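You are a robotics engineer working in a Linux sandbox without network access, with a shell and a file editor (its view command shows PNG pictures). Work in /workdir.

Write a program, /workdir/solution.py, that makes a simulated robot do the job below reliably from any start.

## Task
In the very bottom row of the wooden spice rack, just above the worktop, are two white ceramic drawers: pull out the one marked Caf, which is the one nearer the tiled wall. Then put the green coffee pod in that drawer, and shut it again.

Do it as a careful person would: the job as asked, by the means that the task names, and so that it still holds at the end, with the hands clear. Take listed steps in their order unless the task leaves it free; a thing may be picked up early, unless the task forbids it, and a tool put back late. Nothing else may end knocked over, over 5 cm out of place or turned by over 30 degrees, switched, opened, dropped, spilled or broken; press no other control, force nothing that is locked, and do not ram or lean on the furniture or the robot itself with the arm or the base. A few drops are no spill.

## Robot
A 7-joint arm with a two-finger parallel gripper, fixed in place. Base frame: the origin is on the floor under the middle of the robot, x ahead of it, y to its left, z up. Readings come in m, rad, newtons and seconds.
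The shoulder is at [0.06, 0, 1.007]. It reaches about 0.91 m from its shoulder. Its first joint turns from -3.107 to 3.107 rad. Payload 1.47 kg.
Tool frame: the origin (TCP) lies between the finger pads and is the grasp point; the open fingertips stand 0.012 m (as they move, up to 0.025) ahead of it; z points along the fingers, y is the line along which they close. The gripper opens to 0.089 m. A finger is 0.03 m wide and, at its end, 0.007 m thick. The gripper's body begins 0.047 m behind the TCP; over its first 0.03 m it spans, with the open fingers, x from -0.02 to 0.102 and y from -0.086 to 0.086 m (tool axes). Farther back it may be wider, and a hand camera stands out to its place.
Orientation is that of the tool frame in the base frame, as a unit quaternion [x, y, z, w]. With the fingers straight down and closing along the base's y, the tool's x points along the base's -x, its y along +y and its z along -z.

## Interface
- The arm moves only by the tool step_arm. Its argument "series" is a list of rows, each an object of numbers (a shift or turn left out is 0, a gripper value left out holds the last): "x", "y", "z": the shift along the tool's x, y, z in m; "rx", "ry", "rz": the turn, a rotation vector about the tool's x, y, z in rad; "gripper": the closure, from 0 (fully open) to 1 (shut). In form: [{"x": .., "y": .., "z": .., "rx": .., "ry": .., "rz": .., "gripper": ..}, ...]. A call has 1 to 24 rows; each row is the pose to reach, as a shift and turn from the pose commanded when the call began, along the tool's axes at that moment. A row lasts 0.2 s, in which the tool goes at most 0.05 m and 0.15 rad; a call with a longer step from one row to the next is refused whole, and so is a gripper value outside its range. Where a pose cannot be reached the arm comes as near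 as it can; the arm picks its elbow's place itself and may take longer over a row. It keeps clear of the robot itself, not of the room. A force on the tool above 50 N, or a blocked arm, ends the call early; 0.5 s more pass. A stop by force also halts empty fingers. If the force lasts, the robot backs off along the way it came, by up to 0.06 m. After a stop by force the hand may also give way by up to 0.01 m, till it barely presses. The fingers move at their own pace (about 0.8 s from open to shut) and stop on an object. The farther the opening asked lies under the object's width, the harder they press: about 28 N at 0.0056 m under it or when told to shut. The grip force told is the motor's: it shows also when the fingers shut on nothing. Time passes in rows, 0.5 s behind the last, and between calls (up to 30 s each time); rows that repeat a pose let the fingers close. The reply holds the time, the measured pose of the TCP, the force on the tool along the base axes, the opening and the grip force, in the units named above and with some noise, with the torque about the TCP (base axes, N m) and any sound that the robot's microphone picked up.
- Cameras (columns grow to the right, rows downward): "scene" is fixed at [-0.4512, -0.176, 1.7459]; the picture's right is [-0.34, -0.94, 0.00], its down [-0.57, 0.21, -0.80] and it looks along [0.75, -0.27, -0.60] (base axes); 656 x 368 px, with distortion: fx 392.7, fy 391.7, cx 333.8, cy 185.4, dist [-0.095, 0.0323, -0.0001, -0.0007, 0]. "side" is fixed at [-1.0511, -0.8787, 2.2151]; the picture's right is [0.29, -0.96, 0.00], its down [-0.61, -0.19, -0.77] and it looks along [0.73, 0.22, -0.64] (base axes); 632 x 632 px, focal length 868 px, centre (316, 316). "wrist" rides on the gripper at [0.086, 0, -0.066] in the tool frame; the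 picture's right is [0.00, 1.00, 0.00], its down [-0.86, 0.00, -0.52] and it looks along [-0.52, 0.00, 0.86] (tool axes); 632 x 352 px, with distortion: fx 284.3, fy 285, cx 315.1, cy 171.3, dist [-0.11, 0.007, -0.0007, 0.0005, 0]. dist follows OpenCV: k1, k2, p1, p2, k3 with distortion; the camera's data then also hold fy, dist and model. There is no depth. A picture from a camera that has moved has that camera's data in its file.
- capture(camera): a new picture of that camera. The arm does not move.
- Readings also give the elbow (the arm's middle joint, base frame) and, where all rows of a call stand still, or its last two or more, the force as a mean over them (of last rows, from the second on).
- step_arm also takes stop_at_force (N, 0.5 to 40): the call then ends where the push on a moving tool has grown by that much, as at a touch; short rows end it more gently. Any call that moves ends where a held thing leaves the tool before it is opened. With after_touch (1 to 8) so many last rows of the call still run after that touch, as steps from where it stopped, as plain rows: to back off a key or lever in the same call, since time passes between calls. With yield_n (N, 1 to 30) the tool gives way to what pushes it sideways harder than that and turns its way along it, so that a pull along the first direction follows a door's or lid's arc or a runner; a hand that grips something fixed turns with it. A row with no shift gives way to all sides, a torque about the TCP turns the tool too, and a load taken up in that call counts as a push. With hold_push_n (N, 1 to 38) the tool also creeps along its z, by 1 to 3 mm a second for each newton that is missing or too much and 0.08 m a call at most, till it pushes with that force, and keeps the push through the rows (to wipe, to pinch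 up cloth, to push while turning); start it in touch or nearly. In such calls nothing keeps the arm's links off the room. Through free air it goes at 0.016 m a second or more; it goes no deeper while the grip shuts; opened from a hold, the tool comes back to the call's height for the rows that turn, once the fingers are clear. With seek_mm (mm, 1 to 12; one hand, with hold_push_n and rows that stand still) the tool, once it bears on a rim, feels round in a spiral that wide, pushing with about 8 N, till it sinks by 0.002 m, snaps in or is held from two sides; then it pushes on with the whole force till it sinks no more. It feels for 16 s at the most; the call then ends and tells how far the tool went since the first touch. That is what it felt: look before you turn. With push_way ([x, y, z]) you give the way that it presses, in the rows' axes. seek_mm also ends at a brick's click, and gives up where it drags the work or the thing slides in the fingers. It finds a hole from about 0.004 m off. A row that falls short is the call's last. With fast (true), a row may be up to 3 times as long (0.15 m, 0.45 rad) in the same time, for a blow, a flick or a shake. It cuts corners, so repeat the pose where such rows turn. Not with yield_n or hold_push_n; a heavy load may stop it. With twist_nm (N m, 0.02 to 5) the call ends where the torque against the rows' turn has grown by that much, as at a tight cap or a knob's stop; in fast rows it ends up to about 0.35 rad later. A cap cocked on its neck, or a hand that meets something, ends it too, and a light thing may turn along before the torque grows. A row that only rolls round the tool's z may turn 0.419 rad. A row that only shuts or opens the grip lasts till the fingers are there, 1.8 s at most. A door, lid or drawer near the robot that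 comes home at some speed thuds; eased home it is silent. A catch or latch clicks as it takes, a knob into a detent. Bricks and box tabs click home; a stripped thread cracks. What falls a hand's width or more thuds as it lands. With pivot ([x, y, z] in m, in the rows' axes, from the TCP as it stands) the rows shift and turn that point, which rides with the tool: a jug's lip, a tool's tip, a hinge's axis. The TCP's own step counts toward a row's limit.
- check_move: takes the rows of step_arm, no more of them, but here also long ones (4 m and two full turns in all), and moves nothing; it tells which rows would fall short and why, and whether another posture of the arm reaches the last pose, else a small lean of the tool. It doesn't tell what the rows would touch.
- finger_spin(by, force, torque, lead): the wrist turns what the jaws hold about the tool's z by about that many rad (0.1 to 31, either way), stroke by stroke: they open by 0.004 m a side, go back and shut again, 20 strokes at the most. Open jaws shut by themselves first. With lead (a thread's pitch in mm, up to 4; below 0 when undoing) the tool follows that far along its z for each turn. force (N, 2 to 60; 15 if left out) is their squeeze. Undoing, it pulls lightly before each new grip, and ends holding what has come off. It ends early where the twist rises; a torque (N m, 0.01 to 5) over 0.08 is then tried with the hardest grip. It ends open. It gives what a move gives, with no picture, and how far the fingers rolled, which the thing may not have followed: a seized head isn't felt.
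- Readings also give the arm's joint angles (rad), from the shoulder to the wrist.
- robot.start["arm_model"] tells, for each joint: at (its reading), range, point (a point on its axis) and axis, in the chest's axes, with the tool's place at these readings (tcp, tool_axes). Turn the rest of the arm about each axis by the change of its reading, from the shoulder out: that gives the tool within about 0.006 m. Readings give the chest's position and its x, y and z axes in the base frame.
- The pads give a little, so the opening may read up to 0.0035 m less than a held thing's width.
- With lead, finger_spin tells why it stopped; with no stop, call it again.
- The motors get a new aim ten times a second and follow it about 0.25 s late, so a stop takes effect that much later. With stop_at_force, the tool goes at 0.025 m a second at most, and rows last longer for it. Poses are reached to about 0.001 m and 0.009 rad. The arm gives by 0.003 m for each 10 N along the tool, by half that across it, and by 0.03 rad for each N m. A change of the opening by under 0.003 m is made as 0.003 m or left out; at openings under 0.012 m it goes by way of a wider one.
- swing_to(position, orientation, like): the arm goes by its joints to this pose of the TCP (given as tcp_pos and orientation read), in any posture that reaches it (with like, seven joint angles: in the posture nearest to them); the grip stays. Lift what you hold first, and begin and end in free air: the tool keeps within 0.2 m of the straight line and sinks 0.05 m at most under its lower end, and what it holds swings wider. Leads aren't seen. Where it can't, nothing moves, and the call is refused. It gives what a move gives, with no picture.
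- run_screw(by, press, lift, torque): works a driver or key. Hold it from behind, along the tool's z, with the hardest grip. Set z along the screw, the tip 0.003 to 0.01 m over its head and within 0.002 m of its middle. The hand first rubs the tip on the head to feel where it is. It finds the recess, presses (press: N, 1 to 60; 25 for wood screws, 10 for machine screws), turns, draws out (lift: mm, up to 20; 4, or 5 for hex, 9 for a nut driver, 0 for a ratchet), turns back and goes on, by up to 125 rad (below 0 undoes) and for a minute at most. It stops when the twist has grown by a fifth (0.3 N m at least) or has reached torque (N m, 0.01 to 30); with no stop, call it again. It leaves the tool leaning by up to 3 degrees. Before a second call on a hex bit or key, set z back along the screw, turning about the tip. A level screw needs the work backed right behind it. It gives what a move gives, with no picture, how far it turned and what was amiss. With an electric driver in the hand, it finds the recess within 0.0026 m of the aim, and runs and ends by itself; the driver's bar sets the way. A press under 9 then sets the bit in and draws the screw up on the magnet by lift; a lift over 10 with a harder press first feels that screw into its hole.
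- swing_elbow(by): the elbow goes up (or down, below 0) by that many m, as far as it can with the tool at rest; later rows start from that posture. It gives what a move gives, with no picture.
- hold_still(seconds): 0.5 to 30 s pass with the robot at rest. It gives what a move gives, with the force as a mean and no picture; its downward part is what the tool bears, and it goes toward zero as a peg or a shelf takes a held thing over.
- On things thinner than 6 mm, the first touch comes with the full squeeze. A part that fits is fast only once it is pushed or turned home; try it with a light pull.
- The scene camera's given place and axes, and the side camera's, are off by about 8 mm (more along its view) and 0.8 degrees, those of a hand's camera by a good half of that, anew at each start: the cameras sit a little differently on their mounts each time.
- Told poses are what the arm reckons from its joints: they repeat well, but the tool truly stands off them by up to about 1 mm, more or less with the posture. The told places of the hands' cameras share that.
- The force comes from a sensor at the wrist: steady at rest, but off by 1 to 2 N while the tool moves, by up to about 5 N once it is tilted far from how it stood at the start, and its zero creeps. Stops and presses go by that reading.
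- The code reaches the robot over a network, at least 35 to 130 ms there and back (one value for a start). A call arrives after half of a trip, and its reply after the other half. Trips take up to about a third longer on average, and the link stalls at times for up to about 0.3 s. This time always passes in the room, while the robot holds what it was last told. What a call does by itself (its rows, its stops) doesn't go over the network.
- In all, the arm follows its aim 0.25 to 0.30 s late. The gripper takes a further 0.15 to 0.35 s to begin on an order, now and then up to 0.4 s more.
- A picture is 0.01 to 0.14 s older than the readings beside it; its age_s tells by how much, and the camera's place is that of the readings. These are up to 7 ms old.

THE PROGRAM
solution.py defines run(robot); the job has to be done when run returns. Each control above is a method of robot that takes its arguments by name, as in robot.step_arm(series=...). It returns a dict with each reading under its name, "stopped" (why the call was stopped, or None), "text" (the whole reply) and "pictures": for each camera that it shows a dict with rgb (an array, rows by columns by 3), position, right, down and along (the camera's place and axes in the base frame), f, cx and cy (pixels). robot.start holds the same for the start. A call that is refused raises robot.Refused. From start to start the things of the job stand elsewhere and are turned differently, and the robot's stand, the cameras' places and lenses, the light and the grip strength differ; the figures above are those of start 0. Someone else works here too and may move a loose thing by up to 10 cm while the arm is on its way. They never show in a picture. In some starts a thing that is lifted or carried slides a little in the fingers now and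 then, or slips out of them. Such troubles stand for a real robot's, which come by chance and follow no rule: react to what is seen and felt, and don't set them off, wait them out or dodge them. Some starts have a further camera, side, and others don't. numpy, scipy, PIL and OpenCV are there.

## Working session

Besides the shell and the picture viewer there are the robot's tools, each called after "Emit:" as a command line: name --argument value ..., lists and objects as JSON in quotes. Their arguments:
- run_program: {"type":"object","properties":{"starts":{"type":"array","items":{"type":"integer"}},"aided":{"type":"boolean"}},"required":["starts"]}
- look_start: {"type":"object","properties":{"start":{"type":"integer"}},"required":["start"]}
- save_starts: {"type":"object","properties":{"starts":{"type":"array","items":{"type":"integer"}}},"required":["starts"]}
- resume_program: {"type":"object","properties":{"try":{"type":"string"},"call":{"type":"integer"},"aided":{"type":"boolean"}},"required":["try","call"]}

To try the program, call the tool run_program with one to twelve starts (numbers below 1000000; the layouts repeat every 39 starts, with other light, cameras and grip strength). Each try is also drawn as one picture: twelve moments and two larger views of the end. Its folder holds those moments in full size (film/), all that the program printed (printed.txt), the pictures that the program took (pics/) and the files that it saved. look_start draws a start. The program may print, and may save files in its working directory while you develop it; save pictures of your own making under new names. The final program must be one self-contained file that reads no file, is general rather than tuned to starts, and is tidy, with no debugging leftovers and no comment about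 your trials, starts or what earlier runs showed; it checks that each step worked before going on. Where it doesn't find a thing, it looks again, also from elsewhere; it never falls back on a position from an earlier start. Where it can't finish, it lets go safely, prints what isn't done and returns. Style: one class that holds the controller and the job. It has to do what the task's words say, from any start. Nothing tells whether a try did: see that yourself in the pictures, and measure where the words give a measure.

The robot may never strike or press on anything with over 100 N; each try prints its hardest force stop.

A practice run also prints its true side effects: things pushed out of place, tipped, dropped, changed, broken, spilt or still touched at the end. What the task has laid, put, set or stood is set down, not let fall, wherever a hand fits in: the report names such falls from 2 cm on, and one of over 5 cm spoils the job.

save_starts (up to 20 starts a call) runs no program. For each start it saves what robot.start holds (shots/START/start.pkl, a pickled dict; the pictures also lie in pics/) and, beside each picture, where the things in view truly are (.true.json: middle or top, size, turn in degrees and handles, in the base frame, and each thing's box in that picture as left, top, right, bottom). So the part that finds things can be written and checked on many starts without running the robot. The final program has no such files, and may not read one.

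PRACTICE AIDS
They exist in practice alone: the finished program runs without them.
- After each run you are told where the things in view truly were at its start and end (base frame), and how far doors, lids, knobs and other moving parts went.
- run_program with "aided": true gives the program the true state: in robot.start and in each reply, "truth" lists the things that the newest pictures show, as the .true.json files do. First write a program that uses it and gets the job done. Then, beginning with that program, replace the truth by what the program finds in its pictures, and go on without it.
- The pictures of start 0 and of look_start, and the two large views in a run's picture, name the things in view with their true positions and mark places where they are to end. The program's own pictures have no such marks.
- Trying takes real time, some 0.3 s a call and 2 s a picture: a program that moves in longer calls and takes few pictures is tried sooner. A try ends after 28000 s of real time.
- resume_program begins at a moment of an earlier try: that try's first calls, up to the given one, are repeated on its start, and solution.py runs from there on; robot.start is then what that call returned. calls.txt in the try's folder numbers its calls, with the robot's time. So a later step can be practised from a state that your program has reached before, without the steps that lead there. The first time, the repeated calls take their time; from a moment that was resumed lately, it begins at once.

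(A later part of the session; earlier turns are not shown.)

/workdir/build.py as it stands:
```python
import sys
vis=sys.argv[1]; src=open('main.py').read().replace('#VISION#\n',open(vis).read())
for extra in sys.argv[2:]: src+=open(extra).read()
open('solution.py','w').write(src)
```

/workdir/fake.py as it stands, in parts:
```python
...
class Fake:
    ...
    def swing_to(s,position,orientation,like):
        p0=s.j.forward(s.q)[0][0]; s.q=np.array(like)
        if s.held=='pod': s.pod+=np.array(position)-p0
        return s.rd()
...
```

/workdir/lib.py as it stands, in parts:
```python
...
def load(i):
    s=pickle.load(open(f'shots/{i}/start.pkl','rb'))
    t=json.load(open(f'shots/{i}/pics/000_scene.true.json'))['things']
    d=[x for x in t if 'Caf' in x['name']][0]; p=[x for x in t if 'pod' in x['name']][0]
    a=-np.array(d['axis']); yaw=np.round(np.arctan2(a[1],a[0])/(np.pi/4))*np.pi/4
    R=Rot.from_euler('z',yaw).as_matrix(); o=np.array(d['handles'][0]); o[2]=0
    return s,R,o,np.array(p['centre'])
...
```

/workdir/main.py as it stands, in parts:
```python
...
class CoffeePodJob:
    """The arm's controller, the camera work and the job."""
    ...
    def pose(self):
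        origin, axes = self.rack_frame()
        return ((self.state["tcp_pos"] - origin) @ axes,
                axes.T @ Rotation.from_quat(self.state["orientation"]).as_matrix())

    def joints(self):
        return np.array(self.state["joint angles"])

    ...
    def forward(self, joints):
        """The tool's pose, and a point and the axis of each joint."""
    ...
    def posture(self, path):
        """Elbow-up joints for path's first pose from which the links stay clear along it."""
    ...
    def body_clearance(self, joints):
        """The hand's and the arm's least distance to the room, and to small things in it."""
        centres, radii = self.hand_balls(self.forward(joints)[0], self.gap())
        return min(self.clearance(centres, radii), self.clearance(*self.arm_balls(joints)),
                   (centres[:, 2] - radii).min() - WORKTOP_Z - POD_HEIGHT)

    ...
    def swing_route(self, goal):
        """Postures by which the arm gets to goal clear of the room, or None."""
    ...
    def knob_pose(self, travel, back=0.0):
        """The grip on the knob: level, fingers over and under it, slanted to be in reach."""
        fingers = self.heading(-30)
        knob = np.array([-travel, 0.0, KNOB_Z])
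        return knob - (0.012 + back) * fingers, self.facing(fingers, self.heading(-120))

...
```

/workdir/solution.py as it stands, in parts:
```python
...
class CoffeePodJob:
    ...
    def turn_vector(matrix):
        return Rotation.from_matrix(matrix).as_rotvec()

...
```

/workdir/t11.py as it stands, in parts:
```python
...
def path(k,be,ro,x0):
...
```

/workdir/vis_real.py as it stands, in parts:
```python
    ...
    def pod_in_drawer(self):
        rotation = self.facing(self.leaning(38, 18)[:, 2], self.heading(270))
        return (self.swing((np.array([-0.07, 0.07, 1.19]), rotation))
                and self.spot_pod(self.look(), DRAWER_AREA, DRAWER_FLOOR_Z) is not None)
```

```bash
cd /workdir && cut -c1-230 runs/014_start1/log.txt | tail -32; tail -22 runs/014_start1/calls.txt | cut -c1-260
```

```text
glide t=45.9 p=[-0.0952  0.0063  1.0656] z=[ 0.87 -0.5   0.  ] F=[ 1.7  0.9 -0.4] gap=0.0172 q=[-1.3  0.2 -0.1  2.   2.1  1.1 -0.8] ->False stopped in row 16: the force on the tool changed by as much as was asked; the commanded po
grip t=47.2 p=[-0.0952  0.0063  1.0656] z=[ 0.87 -0.5   0.  ] F=[ 0.4  0.3 -0.4] gap=0.0398 q=[-1.3  0.2 -0.1  2.   2.1  1.1 -0.8] ->None 
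glide t=48.6 p=[-0.1473  0.0364  1.0662] z=[ 0.87 -0.5   0.  ] F=[ 0.3  0.2 -0.6] gap=0.0398 q=[-1.4  0.1 -0.1  2.2  2.   1.2 -0.8] ->True 
grip t=50.0 p=[-0.1476  0.0362  1.0666] z=[ 0.87 -0.5   0.  ] F=[ 0.1 -0.  -0.4] gap=0.0889 q=[-1.4  0.1 -0.2  2.2  2.   1.2 -0.8] ->None 
glide t=50.9 p=[-0.1476  0.0362  1.0665] z=[ 0.87 -0.5   0.  ] F=[ 0.1 -0.1 -0.3] gap=0.0889 q=[-1.4  0.1 -0.2  2.2  2.   1.2 -0.8] ->True 
## drawer_travel 0.08450000000000009 travel 0.0850 cpu 0.1
## measure_travel None travel 0.0845 cpu 0.1
grip t=53.6 p=[-0.1476  0.0362  1.0665] z=[ 0.87 -0.5   0.  ] F=[-0.  -0.1 -0.4] gap=0.0601 q=[-1.4  0.1 -0.2  2.2  2.   1.2 -0.8] ->None 
## plan_grasp (195, 0) travel 0.0850 cpu 0.1
swing t=60.0 p=[-0.2201  0.0437  1.0304] z=[-0.  0. -1.] F=[ 0.   0.  -0.2] gap=0.0601 q=[-1.3  0.3 -0.1  1.4  0.   1.4  1.5] ->True 
## spot_pod [-0.1645  0.0764] travel 0.0850 cpu 0.0
## plan_grasp (195, 0) travel 0.0850 cpu 0.1
swing t=62.3 p=[-0.1647  0.0771  1.0306] z=[-0.  0. -1.] F=[-0.2  0.5  0. ] gap=0.0601 q=[-1.2  0.3 -0.   1.5  0.   1.4  1.7] ->True 
## spot_pod [-0.1643  0.077 ] travel 0.0850 cpu 0.0
glide t=65.0 p=[-0.1642  0.0775  0.9869] z=[-0.  0. -1.] F=[ 0.1  0.1 -0.2] gap=0.0601 q=[-1.2  0.3 -0.   1.6  0.   1.2  1.7] ->True 
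glide t=67.2 p=[-0.1642  0.0772  0.9502] z=[-0.  0. -1.] F=[-0.1  0.2 -0.4] gap=0.0601 q=[-1.2  0.3 -0.   1.7  0.   1.1  1.7] ->True 
## spot_pod [-0.1624  0.0787] travel 0.0850 cpu 0.0
grip t=69.9 p=[-0.1641  0.0771  0.9505] z=[-0.  0. -1.] F=[-0.3  0.2 -0.3] gap=0.0328 q=[-1.2  0.3 -0.   1.7  0.   1.1  1.7] ->None 
glide t=72.0 p=[-0.1642  0.0775  1.0297] z=[-0.  0. -1.] F=[-0.  -0.1 -0.8] gap=0.0328 q=[-1.2  0.3 -0.1  1.5  0.   1.4  1.7] ->True 
## pick (195, 0) travel 0.0850 cpu 0.4
swing t=76.3 p=[-0.0448  0.049   1.1994] z=[ 0.31 -0.4  -0.86] F=[-0.  -0.8 -0.5] gap=0.0328 q=[-1.   0.2 -0.1  1.3  0.1  1.1  2.1] ->True 
glide t=85.8 p=[-0.0037 -0.0242  1.0754] z=[ 0.31 -0.4  -0.86] F=[-0.6  0.  -0.8] gap=0.0328 q=[-1.1  0.5 -0.   1.3  0.1  0.8  2.1] ->True 
grip t=87.0 p=[-0.0036 -0.0243  1.076 ] z=[ 0.31 -0.4  -0.86] F=[-0.3 -0.1 -0.6] gap=0.0425 q=[-1.1  0.5 -0.   1.3  0.1  0.8  2.1] ->None 
glide t=94.6 p=[-0.045   0.05    1.2001] z=[ 0.31 -0.4  -0.86] F=[-0.5 -0.3 -0.7] gap=0.0425 q=[-1.   0.2 -0.1  1.3  0.1  1.1  2.1] ->True 
## put_in_drawer True travel 0.0850 cpu 0.1
swing t=97.9 p=[-0.0704  0.0704  1.1904] z=[ 0.25 -0.6  -0.76] F=[-0.3 -0.7 -0.5] gap=0.0425 q=[-1.  -0.  -0.   1.8 -0.1  0.7  0.7] ->True 
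## spot_pod [ 0.0042 -0.0408] travel 0.0850 cpu 0.0
## pod_in_drawer True travel 0.0850 cpu 0.1
grip t=100.7 p=[-0.0703  0.0702  1.1903] z=[ 0.25 -0.6  -0.76] F=[-0.5 -0.4 -0.5] gap=0.0885 q=[-1.  -0.  -0.   1.8 -0.1  0.7  0.7] ->None 
swing t=103.1 p=[-0.0288  0.1045  1.3478] z=[ 0.53 -0.85 -0.04] F=[-4.6 -2.7  1.2] gap=0.0893 q=[-1.  -0.2  0.1  2.   0.6 -0.3  0.2] ->False stopped: the force on the tool passed its limit at 50 N (the readings are from after the 
grip t=104.5 p=[-0.0279  0.1039  1.3467] z=[ 0.54 -0.84 -0.04] F=[-3.1 -3.5 -0.7] gap=0.0885 q=[-1.  -0.2  0.1  2.   0.6 -0.3  0.2] ->None 
swing t=110.2 p=[-0.2406  0.1999  1.1991] z=[ 0.   -0.34 -0.94] F=[-0.  -0.1 -0.3] gap=0.0889 q=[-1.2 -0.4  0.   1.9 -0.1  1.3  1.9] ->True 
51 65.0 s step_arm
52 67.2 s step_arm
53 68.3 s hold_still
54 68.4 s capture
55 69.9 s step_arm
56 72.0 s step_arm
57 74.4 s swing_to
58 76.3 s swing_to
59 81.8 s step_arm
60 85.8 s step_arm
61 87.0 s step_arm
62 94.6 s step_arm
63 96.2 s swing_to
64 97.9 s swing_to
65 99.0 s hold_still
66 99.2 s capture
67 100.7 s step_arm
68 103.1 s swing_to
69 104.5 s step_arm
70 106.5 s swing_to
71 108.4 s swing_to
72 110.2 s swing_to
```

View /workdir/runs/014_start1/film.png

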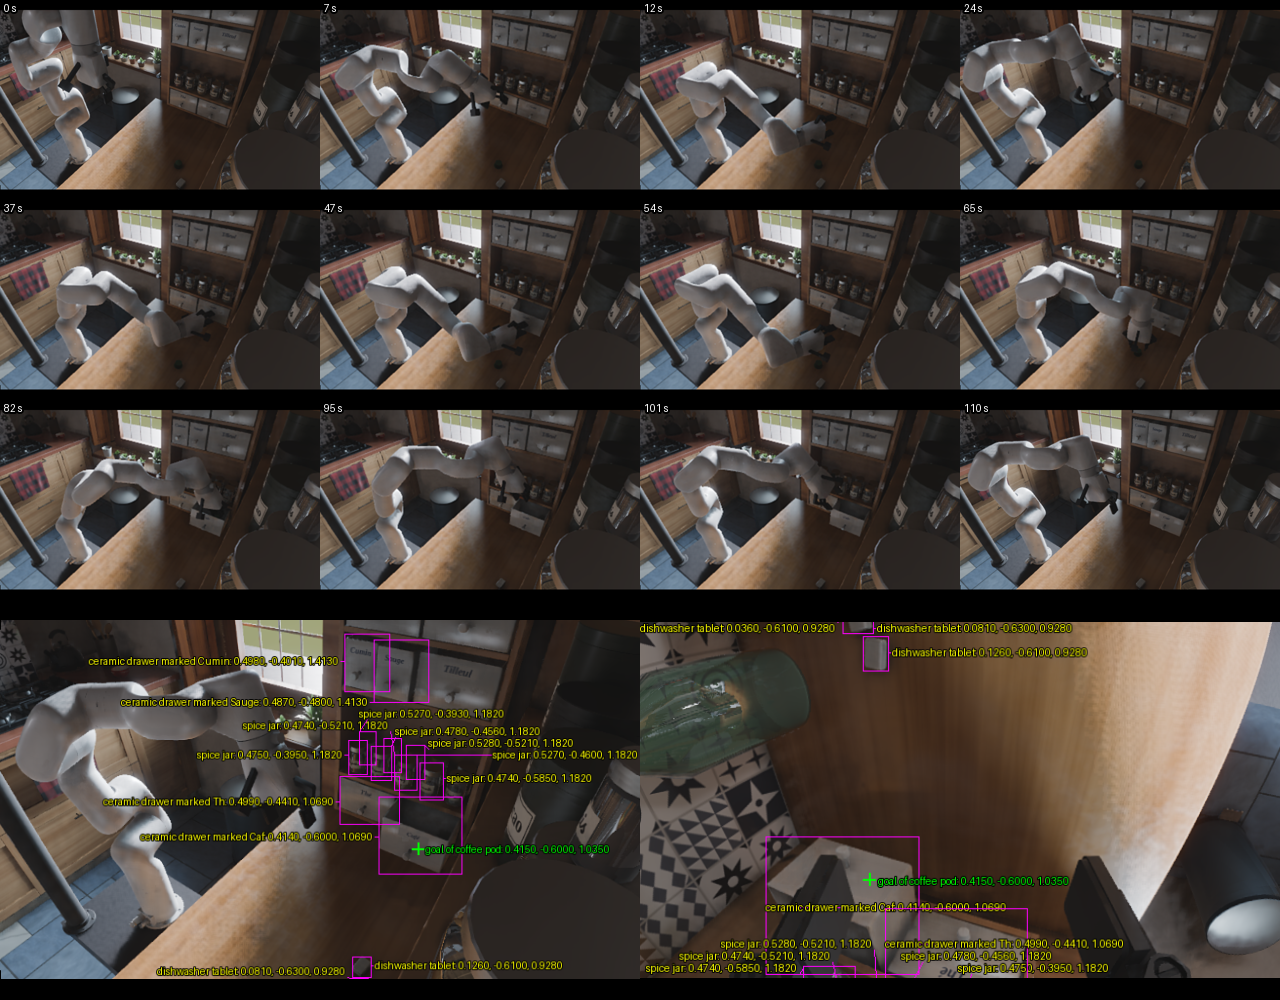

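```bash
cd /workdir && ls runs/014_start1 runs/014_start1/* | head -60; cat fake.py | head -40; cat > t30.py <<'E'
import pickle,glob,numpy as np,solution as S
np.set_printoptions(precision=3,suppress=True,linewidth=200)
class R: pass
r=R(); r.start=pickle.load(open('shots/1/start.pkl','rb'))
j=S.CoffeePodJob(r)
d=pickle.load(open(sorted(glob.glob('runs/014_start1/**/look_*pod_in_drawer.pkl',recursive=True))[-1],'rb'))
j.rack=d['rack']; j.state=dict(d['state'],finger_gap=.0885); j.travel=.085; j.berth=.03
print(j.joints(), j.pose())
goal=j.posture((j.knob_pose(.085,.06),j.knob_pose(.085),j.knob_pose(0),j.knob_pose(0,.06)))
route=j.swing_route(goal)
for q in route: print('route',q)
for a,b in zip(route,route[1:]):
    for q in np.linspace(a,b,int(np.abs(b-a).max())+2): print(q,j.forward(q)[0][0],j.forward(q)[0][1][:,2],j.body_clearance(q))
q=np.array([-1.,-0.2,0.1,2.,0.6,-0.3,0.2]); print(j.forward(q)[0],j.body_clearance(q))
print(j.joint_range)
E
FAKE=1 python3 t30.py
```

```text
runs/014_start1/calls.txt
runs/014_start1/film.png
runs/014_start1/log.txt
runs/014_start1/look_01_find_rack.pkl
runs/014_start1/look_02_survey_rack.pkl
runs/014_start1/look_03_survey_rack.pkl
runs/014_start1/look_04_survey_rack.pkl
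runs/014_start1/look_05_find_pod.pkl
runs/014_start1/look_06_measure_travel.pkl
runs/014_start1/look_07_measure_travel.pkl
runs/014_start1/look_08_pick.pkl
runs/014_start1/look_09_pick.pkl
runs/014_start1/look_10_pick.pkl
runs/014_start1/look_11_pod_in_drawer.pkl
runs/014_start1/printed.txt
runs/014_start1/solution.py

runs/014_start1:
calls.txt
film
film.png
log.txt
look_01_find_rack.pkl
look_02_survey_rack.pkl
look_03_survey_rack.pkl
look_04_survey_rack.pkl
look_05_find_pod.pkl
look_06_measure_travel.pkl
look_07_measure_travel.pkl
look_08_pick.pkl
look_09_pick.pkl
look_10_pick.pkl
look_11_pod_in_drawer.pkl
pics
printed.txt
solution.py

runs/014_start1/film:
00_0s.png
01_7s.png
02_12s.png
03_24s.png
04_37s.png
05_47s.png
06_54s.png
07_65s.png
08_82s.png
09_95s.png
10_101s.png
11_110s.png

runs/014_start1/pics:
000_scene.json
000_scene.png
000_side.json
000_side.png
000_wrist.json
000_wrist.png
002_scene.json
002_scene.png
"""Kinematic stand-in for the robot, to check the planning offline."""
from lib import *
import importlib.util,sys,time,os; os.environ["FAKE"]="1"
def module(path='solution.py'):
    sp=importlib.util.spec_from_file_location('sol',path); m=importlib.util.module_from_spec(sp); sp.loader.exec_module(m); return m
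class Fake:
    class Refused(Exception): pass
    def __init__(s,i,m,pod=None):
        s.start,s.R,s.o,s.pod=load(i)
        if pod is not None: s.pod=s.o+s.R@np.r_[pod,.932]
        s.j=m.CoffeePodJob(s); s.q=np.array(s.start['joint angles']); s.gap=.089; s.trav=0; s.held=None; s.m=m
        s.k=m.CoffeePodJob(s); s.k.rack=np.r_[s.o[:2],np.arctan2(s.R[1,0],s.R[0,0])]
        s.start['truth']=s.truth(); s.minel=9; s.log=[]
    def truth(s):
        return [dict(name='Caf',handles=[list(s.o+[0,0,1.065])],axis=list(-s.R[:,0]),now=s.trav),dict(name='pod',centre=s.pod.copy(),tilt=0)]
    def rd(s,stop=None):
        (p,R),P,_=s.j.forward(s.q); s.minel=min(s.minel,P[3][2])
        return {'tcp_pos':list(p),'orientation':list(Rot.from_matrix(R).as_quat()),'joint angles':list(s.q),'finger_gap':s.gap,'stopped':stop,'text':'','clock':0,'contact_force':[0,0,0],'truth':s.truth()}
    def hold_still(s,seconds): return s.rd()
    def capture(s,camera): return s.rd()
    def swing_to(s,position,orientation,like):
        p0=s.j.forward(s.q)[0][0]; s.q=np.array(like)
        if s.held=='pod': s.pod+=np.array(position)-p0
        return s.rd()
    def step_arm(s,series,**k):
        p0,R0=s.j.forward(s.q)[0]
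        for r in series:
            if 'gripper' in r:
                s.gap=.089*(1-r['gripper']); s.held=None
                if s.gap<.01:
                    if np.linalg.norm(p0-s.pod)<.035: s.held='pod'; s.gap=.033
                    elif abs(p0[2]-1.065)<.005: s.held='knob'; s.gap=.015
                continue
            pa=s.j.forward(s.q)[0][0]
            q=s.j.inverse((p0+R0@[r['x'],r['y'],r['z']],R0@Rot.from_rotvec([r['rx'],r['ry'],r['rz']]).as_matrix()),s.q)
            if q is None: s.log.append('short'); return s.rd('short')
            s.q=q; d=s.j.forward(q)[0][0]-pa
            if s.held=='pod': s.pod+=d
            if s.held=='knob': s.trav=float(np.clip(s.trav-d@s.R[:,0],0,.085))
        return s.rd()
[-1.007 -0.045 -0.037  1.758 -0.127  0.733  0.695] (array([-0.07,  0.07,  1.19]), array([[-0.188, -0.95 ,  0.249],
       [-0.803,  0.003, -0.596],
       [ 0.566, -0.312, -0.763]]))
route [-1.007 -0.045 -0.037  1.758 -0.127  0.733  0.695]
route [-1.049 -0.997 -0.116  2.181 -0.12   1.249  0.524]
route [-1.502  0.132 -0.     2.164  1.988  1.142 -0.817]
[-1.007 -0.045 -0.037  1.758 -0.127  0.733  0.695] [-0.07  0.07  1.19] [ 0.249 -0.597 -0.762] 0.014300783443348777
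[-1.049 -0.997 -0.116  2.181 -0.12   1.249  0.524] [-0.28  0.32  1.27] [ 0.249 -0.597 -0.762] 0.2380844307341413
[-1.049 -0.997 -0.116  2.181 -0.12   1.249  0.524] [-0.28  0.32  1.27] [ 0.249 -0.597 -0.762] 0.2380844307341413
[-1.2   -0.621 -0.078  2.175  0.583  1.213  0.077] [-0.15   0.276  1.195] [ 0.633 -0.18  -0.753] 0.1252441312405874
[-1.351 -0.244 -0.039  2.169  1.285  1.178 -0.37 ] [-0.092  0.18   1.15 ] [ 0.923 -0.106 -0.369] 0.0824015310490517
[-1.502  0.132 -0.     2.164  1.988  1.142 -0.817] [-0.147  0.036  1.066] [ 0.866 -0.5   -0.   ] 0.02675000069610014
(array([-0.062,  0.1  ,  1.372]), array([[-0.615, -0.627,  0.478],
       [-0.316, -0.36 , -0.878],
       [ 0.723, -0.691,  0.023]])) 0.0076060320009738915
[[-3.054  3.054]
 [-2.025  2.059]
 [-3.054  3.054]
 [-0.052  3.159]
 [-3.054  3.054]
 [-1.658  3.107]
 [-3.054  3.054]]
```

```bash
cd /workdir && cp solution.py sol_v1.py && grep -h "REFUSED" runs/*/printed.txt; python3 - <<'E'
import glob,re,numpy as np
rows=[]
for f in glob.glob('/workdir/runs/*/log.txt'):
    for l in open(f):
        if l.startswith('swing') and '->True' in l:
            q=np.array(re.search(r'q=\[([^\]]*)\]',l).group(1).split(),float); rows.append((q[1],f.split('/')[-2],q))
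for r in sorted(rows,key=lambda r:r[0])[:14]: print(r[1],r[2])
E
python3 build.py vis_real.py && cat >> solution.py <<'E'

def run(robot):
    np.set_printoptions(precision=2,suppress=True,linewidth=200)
    j=CoffeePodJob(robot)
    def go(q):
        q=np.array(q); p,R=j.forward(q)[0]; t=j.state['clock']
        p0,R0=j.pose(); row=dict(zip(("x","y","z","rx","ry","rz"),np.r_[(p-p0)@R0,j.turn_vector(R0.T@R)].tolist()))
        c=robot.check_move(series=[row])['text'][:230].replace('\n',' ')
        try:
            j.state=robot.swing_to(position=p.tolist(),orientation=Rotation.from_matrix(R).as_quat().tolist(),like=q.tolist())
            d=np.abs(j.joints()-q).max()
            print(q,'dt %.1f'%(j.state['clock']-t),'dev %.2f'%d,j.joints() if d>.05 else '',j.state['stopped'] or '',c if 'short' in c[:200] and d>.05 else '')
            return d<.3
        except robot.Refused as e:
            print(q,'REFUSED',e,'|',c); return False
    for q1 in (-1.05,-1.46,-0.5):
        for q2 in (-0.3,-0.45,-0.6,-0.7,-0.8,-0.9,-1.0):
            if not go([q1,q2,-0.116,1.7-0.48*q2,-0.12,1.249,0.524]): break
E
```

```text
REFUSED [-1.37 -0.76 -0.19  2.26  0.55  1.29  0.15] it found no way there; nothing moved
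part 1.00 REFUSED [-1.37 -0.76 -0.19  2.26  0.55  1.29  0.15] [ 0.17 -0.32  1.19] it found no way there; nothing moved
part 0.75 REFUSED [-1.32 -0.72 -0.14  2.18  0.36  1.3   0.22] [ 0.17 -0.33  1.19] it found no way there; nothing moved
part 0.50 REFUSED [-1.26 -0.68 -0.09  2.11  0.17  1.3   0.29] [ 0.17 -0.34  1.2 ] it found no way there; nothing moved
joint 1 REFUSED [-1.16 -0.76  0.01  1.95 -0.21  1.31  0.42] [ 0.16 -0.32  1.31] it found no way there; nothing moved
REFUSED [-1.47 -0.69 -0.21  2.03  0.2   1.16 -0.02] it found no way there; nothing moved
REFUSED [-0.4  -0.85 -0.18  2.12 -0.02  1.17  0.32] it found no way there; nothing moved
REFUSED [-1.46 -0.69 -0.21  2.03  0.19  1.17 -0.01] it found no way there; nothing moved
014_start24 [ 1.2 -0.8 -0.   2.2 -0.2  1.2  0.4]
014_start24 [ 1.2 -0.8 -0.   2.2 -0.2  1.2  0.4]
014_start24 [ 1.1 -0.8  0.   2.2 -0.2  1.2  0.3]
014_start24 [ 1.1 -0.8  0.   2.2 -0.2  1.2  0.3]
014_start24 [ 0.9 -0.6  0.   2.4  0.   1.3  1.4]
014_start1 [-1.2 -0.5 -0.   1.9 -0.2  1.3  0.4]
014_start1 [-1.2 -0.5 -0.   1.9 -0.2  1.3  0.4]
012_start19 [-1.2 -0.5 -0.   1.9 -0.2  1.3  0.4]
012_start19 [-1.2 -0.5 -0.   1.9 -0.2  1.3  0.4]
012_start29 [-1.2 -0.5 -0.   1.9 -0.2  1.3  0.4]
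012_start29 [-1.2 -0.5 -0.   1.9 -0.2  1.3  0.4]
012_start29 [-1.2 -0.5 -0.   1.9 -0.2  1.3  0.4]
012_start29 [-1.2 -0.5 -0.   1.9 -0.2  1.3  0.4]
012_start1 [-1.2 -0.5 -0.   1.9 -0.2  1.3  0.4]
```

Emit:
run_program --starts '[8]'

```text
start 8: the program ran to its end; ended at 15 s after 26 calls; force stops 0; side effects: none; picture: runs/015_start8/film.png
truly, at the start (base frame, m): ceramic drawer marked Caf middle [0.399, -0.7, 1.069], slid to 0.0 (shut 0.0, open 0.085); coffee pod middle [0.236, -0.67, 0.932], turned -173.0 degrees
truly, at the end (base frame, m): ceramic drawer marked Caf middle [0.399, -0.7, 1.069], slid to 0.0 (shut 0.0, open 0.085); coffee pod middle [0.236, -0.67, 0.932], turned -173.0 degrees; microwave timer dial middle [0.564, -0.321, 1.351], turned to -0.0 degrees (shut 0.0, open 300.0); spice jar middle [0.375, -0.495, 1.182], turned -94.0 degrees; spice jar middle [0.427, -0.493, 1.182], turned -93.0 degrees; oven temperature dial middle [0.588, -0.299, 1.129], turned to 0.0 degrees (shut 0.0, open 260.0); ceramic drawer marked Cumin middle [0.398, -0.501, 1.413], slid to 0.0 (shut 0.0, open 0.085); microwave power dial middle [0.564, -0.321, 1.466], turned to 180.0 degrees (shut 0.0, open 180.0); spice jar middle [0.378, -0.556, 1.182], turned -95.0 degrees; spice jar middle [0.427, -0.56, 1.182], turned -77.0 degrees; ceramic drawer marked Th middle [0.399, -0.541, 1.069], slid to 0.0 (shut 0.0, open 0.085); ceramic drawer marked Sauge middle [0.398, -0.58, 1.413], slid to 0.0 (shut 0.0, open 0.085); spice jar middle [0.374, -0.621, 1.182], turned -95.0 degrees; spice jar middle [0.428, -0.621, 1.182], turned -98.0 degrees; ceramic drawer marked Sel middle [0.399, -0.541, 1.534], slid to 0.0 (shut 0.0, open 0.085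)
truly, parts that move: ceramic drawer marked Caf slides from 0 (shut) to 85 (open) mm: 0 at the start, 0 to 0 on the way, 0 at the end; ceramic drawer marked Th slides from 0 (shut) to 85 (open) mm: 0 at the start, 0 to 0 on the way, 0 at the end; ceramic drawer marked Cumin slides from 0 (shut) to 85 (open) mm: 0 at the start, 0 to 0 on the way, 0 at the end; ceramic drawer marked Sauge slides from 0 (shut) to 85 (open) mm: 0 at the start, 0 to 0 on the way, 0 at the end; ceramic drawer marked Tilleul slides from 0 (shut) to 85 (open) mm: 0 at the start, 0 to 0 on the way, 0 at the end; microwave timer dial turns from 0 (shut) to 300 (open) degrees: -0 at the start, -0 to -0 on the way, -0 at the end; ceramic drawer marked Sel slides from 0 (shut) to 85 (open) mm: 0 at the start, 0 to 0 on the way, 0 at the end; oven temperature dial turns from 0 (shut) to 260 (open) degrees: 0 at the start, 0 to 0 on the way, 0 at the end
[-1.05 -0.3  -0.12  1.84 -0.12  1.25  0.52] dt 2.1 dev 0.02   
[-1.05 -0.45 -0.12  1.92 -0.12  1.25  0.52] dt 1.1 dev 0.02   
[-1.05 -0.6  -0.12  1.99 -0.12  1.25  0.52] dt 1.1 dev 0.02   
[-1.05 -0.7  -0.12  2.04 -0.12  1.25  0.52] dt 1.0 dev 0.02   
[-1.05 -0.8  -0.12  2.08 -0.12  1.25  0.52] REFUSED it found no way there; nothing moved | every row is in reach
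[-1.46 -0.3  -0.12  1.84 -0.12  1.25  0.52] dt 1.7 dev 0.04   
[-1.46 -0.45 -0.12  1.92 -0.12  1.25  0.52] dt 1.1 dev 0.01   
[-1.46 -0.6  -0.12  1.99 -0.12  1.25  0.52] REFUSED it found no way there; nothing moved | every row is in reach
[-0.5  -0.3  -0.12  1.84 -0.12  1.25  0.52] dt 2.9 dev 0.00   
[-0.5  -0.45 -0.12  1.92 -0.12  1.25  0.52] dt 1.8 dev 0.01   
[-0.5  -0.6  -0.12  1.99 -0.12  1.25  0.52] dt 1.1 dev 0.01   
[-0.5  -0.7  -0.12  2.04 -0.12  1.25  0.52] dt 1.0 dev 0.01   
[-0.5  -0.8  -0.12  2.08 -0.12  1.25  0.52] REFUSED it found no way there; nothing moved | every row is in reach
```

```bash
cd /workdir && python3 - <<'E'
from PIL import Image
import glob,os
ims=[]
for s in (8,1,24):
    for c in ('side','scene'):
        f=f'shots/{s}/pics/000_{c}.png'
        if os.path.exists(f): ims.append((s,c,Image.open(f).convert('RGB')))
print([(s,c,i.size) for s,c,i in ims])
W=Image.new('RGB',(1500,800))
for s,c,i in ims:
    k=(8,1,24).index(s)
    i=i.resize((500,int(i.size[1]*500/i.size[0]))); W.paste(i,(k*500,0 if c=='side' else 505))
W.save('viz/m.png')
E
```

```text
[(8, 'side', (632, 632)), (8, 'scene', (656, 368)), (1, 'side', (632, 632)), (1, 'scene', (656, 368)), (24, 'side', (632, 632)), (24, 'scene', (656, 368))]
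```

View /workdir/viz/m.png

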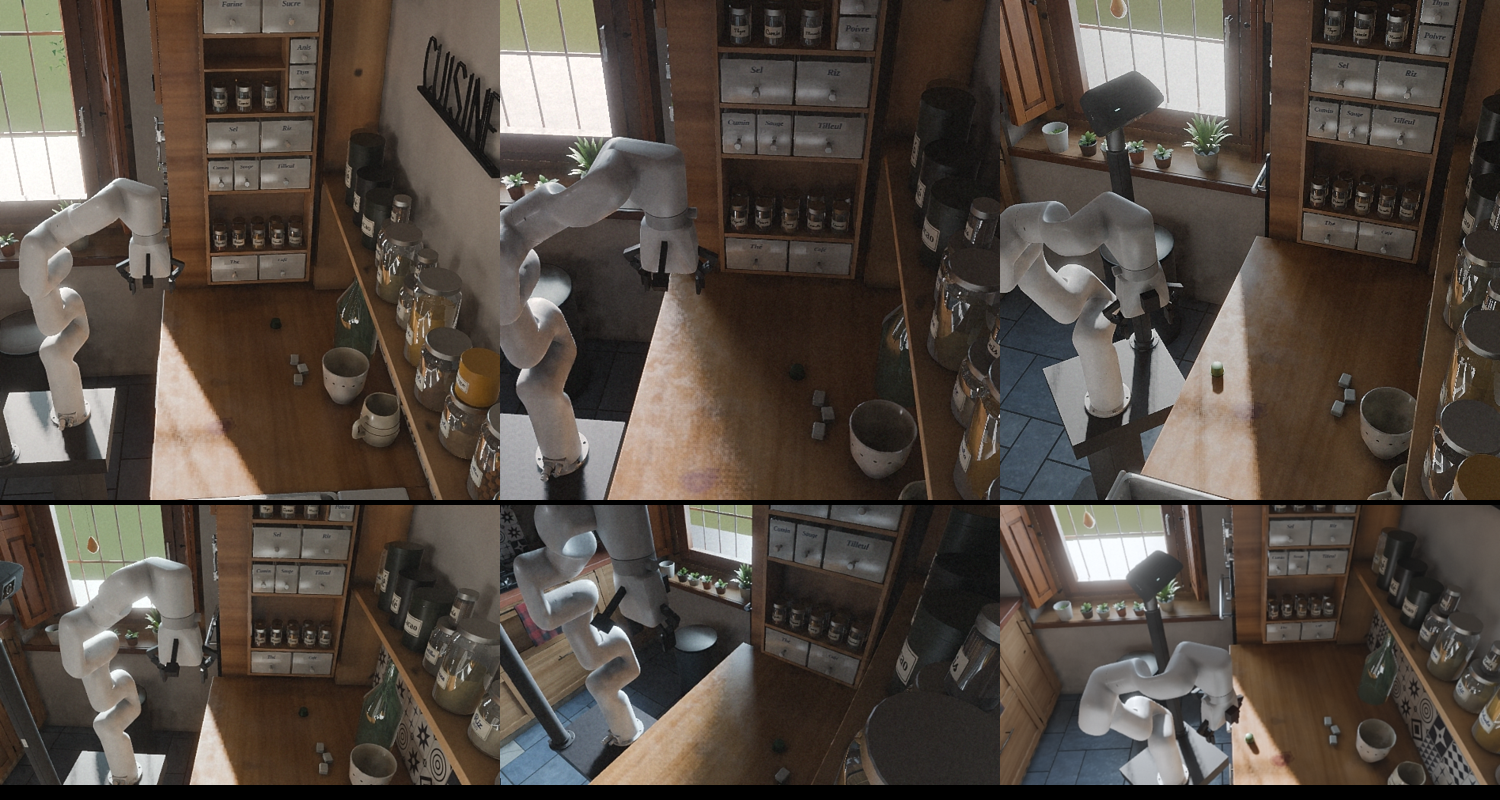

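```bash
cd /workdir && cat > t31.py <<'E'
import pickle,numpy as np,cv2,solution as S
np.set_printoptions(precision=3,suppress=True,linewidth=200)
def ray(s,c,u,v):
    p=pickle.load(open(f'shots/{s}/start.pkl','rb'))['pictures'][c]; k=p['rgb'].shape[1]/500
    K=np.array([[p['f'],0,p['cx']],[0,p.get('fy',p['f']),p['cy']],[0,0,1]])
    x,y=cv2.undistortPoints(np.array([[[u*k,v*k]]],float),K,np.array(p.get('dist',[0]*5),float))[0,0]
    return np.array(p['position']),x*np.array(p['right'])+y*np.array(p['down'])+np.array(p['along'])
for a in ((24,'side',140,342),(1,'scene',63,235),(8,'side',5,457),(24,'side',107,405),(1,'scene',122,232),(8,'side',70,418)):
    o,d=ray(*a); print(a,o+d*(0.74-o[2])/d[2])
def tri(a,b):
    (o,d),(p,e)=ray(*a),ray(*b); t=np.linalg.lstsq(np.c_[d,-e],p-o,rcond=None)[0]; return o+d*t[0],p+e*t[1]
print(tri((24,'side',122,100),(24,'scene',152,68)))
class R: pass
r=R(); r.start=pickle.load(open('shots/8/start.pkl','rb')); j=S.CoffeePodJob(r)
for q1,q2,ok in ((-1.05,-.7,1),(-1.05,-.8,0),(-1.46,-.45,1),(-1.46,-.6,0),(-.5,-.7,1),(-.5,-.8,0),(1.2,-.8,1)):
    q=np.array([q1,q2,-0.116,1.7-0.48*q2,-0.12,1.249,0.524]); (p,Rm),P,A=j.forward(q); print(q1,q2,ok,'tcp',p,'elbow',P[3],'wrist',P[5],'cam',p+Rm@[.086,0,-.066])
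E
FAKE=1 python3 t31.py
```

```text
(24, 'side', 140, 342) [-0.117  0.172  0.74 ]
(1, 'scene', 63, 235) [-0.084  0.198  0.74 ]
(8, 'side', 5, 457) [-0.085  0.183  0.74 ]
(24, 'side', 107, 405) [0.067 0.005 0.74 ]
(1, 'scene', 122, 232) [0.049 0.018 0.74 ]
(8, 'side', 70, 418) [0.064 0.014 0.74 ]
(array([-0.117,  0.211,  1.531]), array([-0.109,  0.204,  1.51 ]))
-1.05 -0.7 1 tcp [ 0.172 -0.347  1.248] elbow [-0.019  0.126  1.265] wrist [ 0.102 -0.165  1.418] cam [ 0.147 -0.389  1.345]
-1.05 -0.8 0 tcp [ 0.162 -0.325  1.258] elbow [-0.032  0.148  1.249] wrist [ 0.086 -0.136  1.418] cam [ 0.134 -0.362  1.356]
-1.46 -0.45 1 tcp [ 0.027 -0.424  1.212] elbow [0.045 0.079 1.293] wrist [ 0.041 -0.254  1.405] cam [-0.01  -0.465  1.306]
-1.46 -0.6 0 tcp [ 0.025 -0.388  1.236] elbow [0.04  0.121 1.278] wrist [ 0.036 -0.202  1.415] cam [-0.013 -0.421  1.332]
-0.5 -0.7 1 tcp [ 0.337 -0.237  1.248] elbow [-0.073  0.066  1.265] wrist [ 0.182 -0.119  1.418] cam [ 0.338 -0.286  1.345]
-0.5 -0.8 0 tcp [ 0.316 -0.224  1.258] elbow [-0.095  0.078  1.249] wrist [ 0.154 -0.103  1.418] cam [ 0.313 -0.27   1.356]
1.2 -0.8 1 tcp [0.249 0.283 1.258] elbow [ 0.003 -0.164  1.249] wrist [0.15  0.106 1.418] cam [0.295 0.285 1.356]
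```

```bash
cd /workdir && cat lib.py | head -40; python3 - <<'E'
from lib import *
for i in range(30):
    st,R,o,pod=load(i)
    sh=(np.array([.06,0,0])-o)@R; p=(pod-o)@R; m=(np.array([-.09,.195,0])-o)@R
    print(i,'yaw %4.0f'%np.degrees(np.arctan2(R[1,0],R[0,0])),'shoulder',sh[:2].round(3),'mast',m[:2].round(2),'pod',p[:2].round(3),'q',np.round(st['joint angles'],1), 'chest',np.round(st['chest position'],3), list(st['pictures']))
E
```

```text
import pickle,json,glob,numpy as np,cv2
from scipy.spatial.transform import Rotation as Rot
np.set_printoptions(precision=4,suppress=True,linewidth=200)
def load(i):
    s=pickle.load(open(f'shots/{i}/start.pkl','rb'))
    t=json.load(open(f'shots/{i}/pics/000_scene.true.json'))['things']
    d=[x for x in t if 'Caf' in x['name']][0]; p=[x for x in t if 'pod' in x['name']][0]
    a=-np.array(d['axis']); yaw=np.round(np.arctan2(a[1],a[0])/(np.pi/4))*np.pi/4
    R=Rot.from_euler('z',yaw).as_matrix(); o=np.array(d['handles'][0]); o[2]=0
    return s,R,o,np.array(p['centre'])
def proj(c,P):
    P=np.asarray(P,float)-np.array(c['position'])
    z=P@np.array(c['along']); x=P@np.array(c['right'])/z; y=P@np.array(c['down'])/z
    k1,k2,p1,p2,k3=c.get('dist',[0]*5)
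    r2=x*x+y*y; g=1+k1*r2+k2*r2**2+k3*r2**3
    xd=x*g+2*p1*x*y+p2*(r2+2*x*x); yd=y*g+p1*(r2+2*y*y)+2*p2*x*y
    bad=(z<0.01)|(r2>2.5)
    u=np.where(bad,-1e4,c['f']*xd+c['cx']); v=np.where(bad,-1e4,c.get('fy',c['f'])*yd+c['cy'])
    return np.stack([u,v],-1)
def ray(c,uv):
    K=np.array([[c['f'],0,c['cx']],[0,c.get('fy',c['f']),c['cy']],[0,0,1.]])
    p=cv2.undistortPointsIter(np.array(uv,float).reshape(-1,1,2),K,np.array(c.get('dist',[0.]*5),float),None,None,(3,50,1e-9)).reshape(-1,2)
    d=p[:,:1]*np.array(c['right'])+p[:,1:]*np.array(c['down'])+np.array(c['along'])
    d/=np.linalg.norm(d,axis=1,keepdims=True)
    return d.reshape(np.shape(uv)[:-1]+(3,))
def rect(c,o,a,b,ua,vb):
    U,V=np.meshgrid(ua,vb); P=o+U[...,None]*a+V[...,None]*b
    m=proj(c,P).astype(np.float32)
    return cv2.remap(c['rgb'],m[...,0],m[...,1],cv2.INTER_CUBIC)
def grid(im,ua,vb,step):
    im=im.copy()
    for u in np.arange(np.ceil(min(ua)/step),max(ua)/step)*step:
        k=int(np.argmin(abs(ua-u))); im[:,k]=im[:,k]*0.6+np.array([0,100,100]); cv2.putText(im,f'{u:.2f}',(k+2,12),0,0.35,(0,255,255),1)
    for v in np.arange(np.ceil(min(vb)/step),max(vb)/step)*step:
        k=int(np.argmin(abs(vb-v))); im[k]=im[k]*0.6+np.array([0,100,100]); cv2.putText(im,f'{v:.2f}',(2,k-2),0,0.35,(0,255,255),1)
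    return im
def gam(im,g=0.6): return (255*(im/255.)**g).astype(np.uint8)
def pic(d,n,cam='wrist'):
    c=json.load(open(f'{d}/pics/{int(n):03d}_{cam}.json')); c['rgb']=cv2.imread(f'{d}/pics/{int(n):03d}_{cam}.png')[...,::-1].copy(); return c
0 yaw    0 shoulder [-0.212  0.75 ] mast [-0.36  0.94] pod [-0.284  0.158] q [-0.5 -0.2 -0.1  1.  -0.   2.3  2.5] chest [-0.     0.     1.007] ['scene', 'wrist', 'side']
1 yaw    0 shoulder [-0.362  0.6  ] mast [-0.51  0.8 ] pod [-0.221  0.042] q [-1.6 -0.2  0.   1.1  0.   2.2  1.5] chest [0.    0.    1.007] ['scene', 'wrist', 'side']
2 yaw    0 shoulder [-0.262  0.7  ] mast [-0.41  0.9 ] pod [-0.328  0.26 ] q [-1.2 -0.2 -0.1  1.2 -0.   2.2  1.9] chest [0.    0.    1.007] ['scene', 'wrist', 'side']
3 yaw    0 shoulder [-0.362  0.6  ] mast [-0.51  0.8 ] pod [-0.153  0.165] q [-0.7 -0.3  0.2  1.3  0.1  2.2  2.7] chest [-0.     0.     1.007] ['scene', 'wrist', 'side']
4 yaw   45 shoulder [-0.279  0.657] mast [-0.25  0.9 ] pod [-0.434  0.318] q [-1.  -0.3 -0.   1.2 -0.   2.2  2.1] chest [-0.    -0.     1.007] ['scene', 'wrist', 'side']
5 yaw   90 shoulder [-0.272  0.64 ] mast [-0.08  0.79] pod [-0.24   0.216] q [ 1.4 -0.4 -0.5  1.3 -0.3  2.3 -2.4] chest [-0.    -0.     1.007] ['scene', 'wrist', 'side']
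6 yaw   45 shoulder [-0.279  0.657] mast [-0.25  0.9 ] pod [-0.397  0.269] q [ 1.2 -0.4 -0.5  1.3 -0.2  2.2 -2.5] chest [0.    0.    1.007] ['scene', 'wrist', 'side']
7 yaw   45 shoulder [-0.23   0.657] mast [-0.2  0.9] pod [-0.235  0.303] q [-0.9 -0.2  0.   1.1  0.   2.3  2.3] chest [ 0.    -0.     1.007] ['scene', 'wrist', 'side']
8 yaw    0 shoulder [-0.262  0.7  ] mast [-0.41  0.9 ] pod [-0.086  0.03 ] q [-2.  -0.1 -0.1  1.  -0.   2.2  1.1] chest [ 0.    -0.     1.007] ['scene', 'wrist', 'side']
9 yaw   45 shoulder [-0.279  0.657] mast [-0.25  0.9 ] pod [-0.311  0.38 ] q [-0.9 -0.3  0.   1.2  0.   2.2  2.3] chest [-0.     0.     1.007] ['scene', 'wrist', 'side']
10 yaw    0 shoulder [-0.362  0.6  ] mast [-0.51  0.8 ] pod [-0.376  0.243] q [-0.5 -0.3 -0.2  1.2 -0.1  2.2  2.4] chest [-0.     0.     1.007] ['scene', 'wrist', 'side']
11 yaw    0 shoulder [-0.362  0.6  ] mast [-0.51  0.8 ] pod [-0.172  0.1  ] q [-1.8 -0.1 -0.1  1.  -0.   2.2  1.3] chest [0.    0.    1.007] ['scene', 'wrist', 'side']
12 yaw   90 shoulder [-0.322  0.69 ] mast [-0.13  0.84] pod [-0.381  0.226] q [ 1.5 -0.5 -0.6  1.2 -0.4  2.3 -2.4] chest [-0.     0.     1.007] ['scene', 'wrist', 'side']
13 yaw    0 shoulder [-0.362  0.6  ] mast [-0.51  0.8 ] pod [-0.223  0.193] q [-1.8 -0.1 -0.1  1.1 -0.   2.2  1.3] chest [0.    0.    1.007] ['scene', 'wrist', 'side']
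14 yaw    0 shoulder [-0.312  0.7  ] mast [-0.46  0.9 ] pod [-0.352  0.335] q [-0.5 -0.3 -0.1  1.2 -0.   2.2  2.5] chest [0.    0.    1.007] ['scene', 'wrist', 'side']
15 yaw   45 shoulder [-0.279  0.657] mast [-0.25  0.9 ] pod [-0.116  0.117] q [-0.9 -0.2  0.1  1.1  0.   2.3  2.3] chest [ 0.    -0.     1.007] ['scene', 'wrist', 'side']
16 yaw    0 shoulder [-0.362  0.6  ] mast [-0.51  0.8 ] pod [-0.095  0.228] q [-0.6 -0.3  0.1  1.3  0.1  2.2  2.7] chest [ 0.    -0.     1.007] ['scene', 'wrist', 'side']
17 yaw   45 shoulder [-0.28   0.707] mast [-0.25  0.95] pod [-0.4    0.224] q [-0.6 -0.3  0.   1.3  0.   2.2  2.6] chest [-0.     0.     1.007] ['scene', 'wrist', 'side']
18 yaw   45 shoulder [-0.279  0.657] mast [-0.25  0.9 ] pod [-0.134  0.229] q [-0.6 -0.3 -0.   1.3  0.   2.2  2.6] chest [0.    0.    1.007] ['scene', 'wrist', 'side']
19 yaw    0 shoulder [-0.362  0.6  ] mast [-0.51  0.8 ] pod [-0.317  0.052] q [-0.9 -0.3 -0.   1.2 -0.   2.2  2.2] chest [ 0.    -0.     1.007] ['scene', 'wrist', 'side']
20 yaw   45 shoulder [-0.23   0.657] mast [-0.2  0.9] pod [-0.412  0.195] q [ 1.5 -0.5 -0.6  1.2 -0.4  2.3 -2.5] chest [0.    0.    1.007] ['scene', 'wrist', 'side']
21 yaw    0 shoulder [-0.262  0.7  ] mast [-0.41  0.9 ] pod [-0.091  0.039] q [-1.3 -0.2 -0.   1.2 -0.   2.2  1.8] chest [ 0.    -0.     1.007] ['scene', 'wrist', 'side']
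22 yaw    0 shoulder [-0.362  0.6  ] mast [-0.51  0.8 ] pod [-0.109  0.354] q [-1.1 -0.1 -0.3  0.9 -0.   2.3  1.7] chest [-0.     0.     1.007] ['scene', 'wrist', 'side']
23 yaw    0 shoulder [-0.362  0.6  ] mast [-0.51  0.8 ] pod [-0.107  0.293] q [-1.2 -0.2 -0.1  1.2 -0.   2.2  1.9] chest [-0.    -0.     1.007] ['scene', 'wrist', 'side']
24 yaw  135 shoulder [-0.465  0.657] mast [-0.22  0.63] pod [-0.429  0.343] q [ 1.  -0.6 -0.4  1.7 -0.2  2.  -2.6] chest [-0.     0.     1.007] ['scene', 'wrist', 'side']
25 yaw   45 shoulder [-0.33   0.658] mast [-0.3  0.9] pod [-0.103  0.193] q [ 0.5 -0.1  0.   1.   0.   2.2 -2.6] chest [-0.    -0.     1.007] ['scene', 'wrist', 'side']
26 yaw   45 shoulder [-0.279  0.657] mast [-0.25  0.9 ] pod [-0.496  0.219] q [ 1.4 -0.5 -0.6  1.2 -0.4  2.3 -2.5] chest [-0.     0.     1.007] ['scene', 'wrist', 'side']
27 yaw   45 shoulder [-0.279  0.657] mast [-0.25  0.9 ] pod [-0.235  0.157] q [-0.9 -0.3 -0.   1.2 -0.   2.2  2.2] chest [ 0.    -0.     1.007] ['scene', 'wrist', 'side']
28 yaw    0 shoulder [-0.362  0.6  ] mast [-0.51  0.8 ] pod [-0.303  0.245] q [-1.4 -0.2 -0.1  1.1 -0.   2.2  1.6] chest [0.    0.    1.007] ['scene', 'wrist', 'side']
29 yaw    0 shoulder [-0.362  0.6  ] mast [-0.51  0.8 ] pod [-0.062  0.003] q [-1.3 -0.2 -0.1  1.1 -0.   2.2  1.7] chest [0.    0.    1.007] ['scene', 'wrist', 'side']
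```

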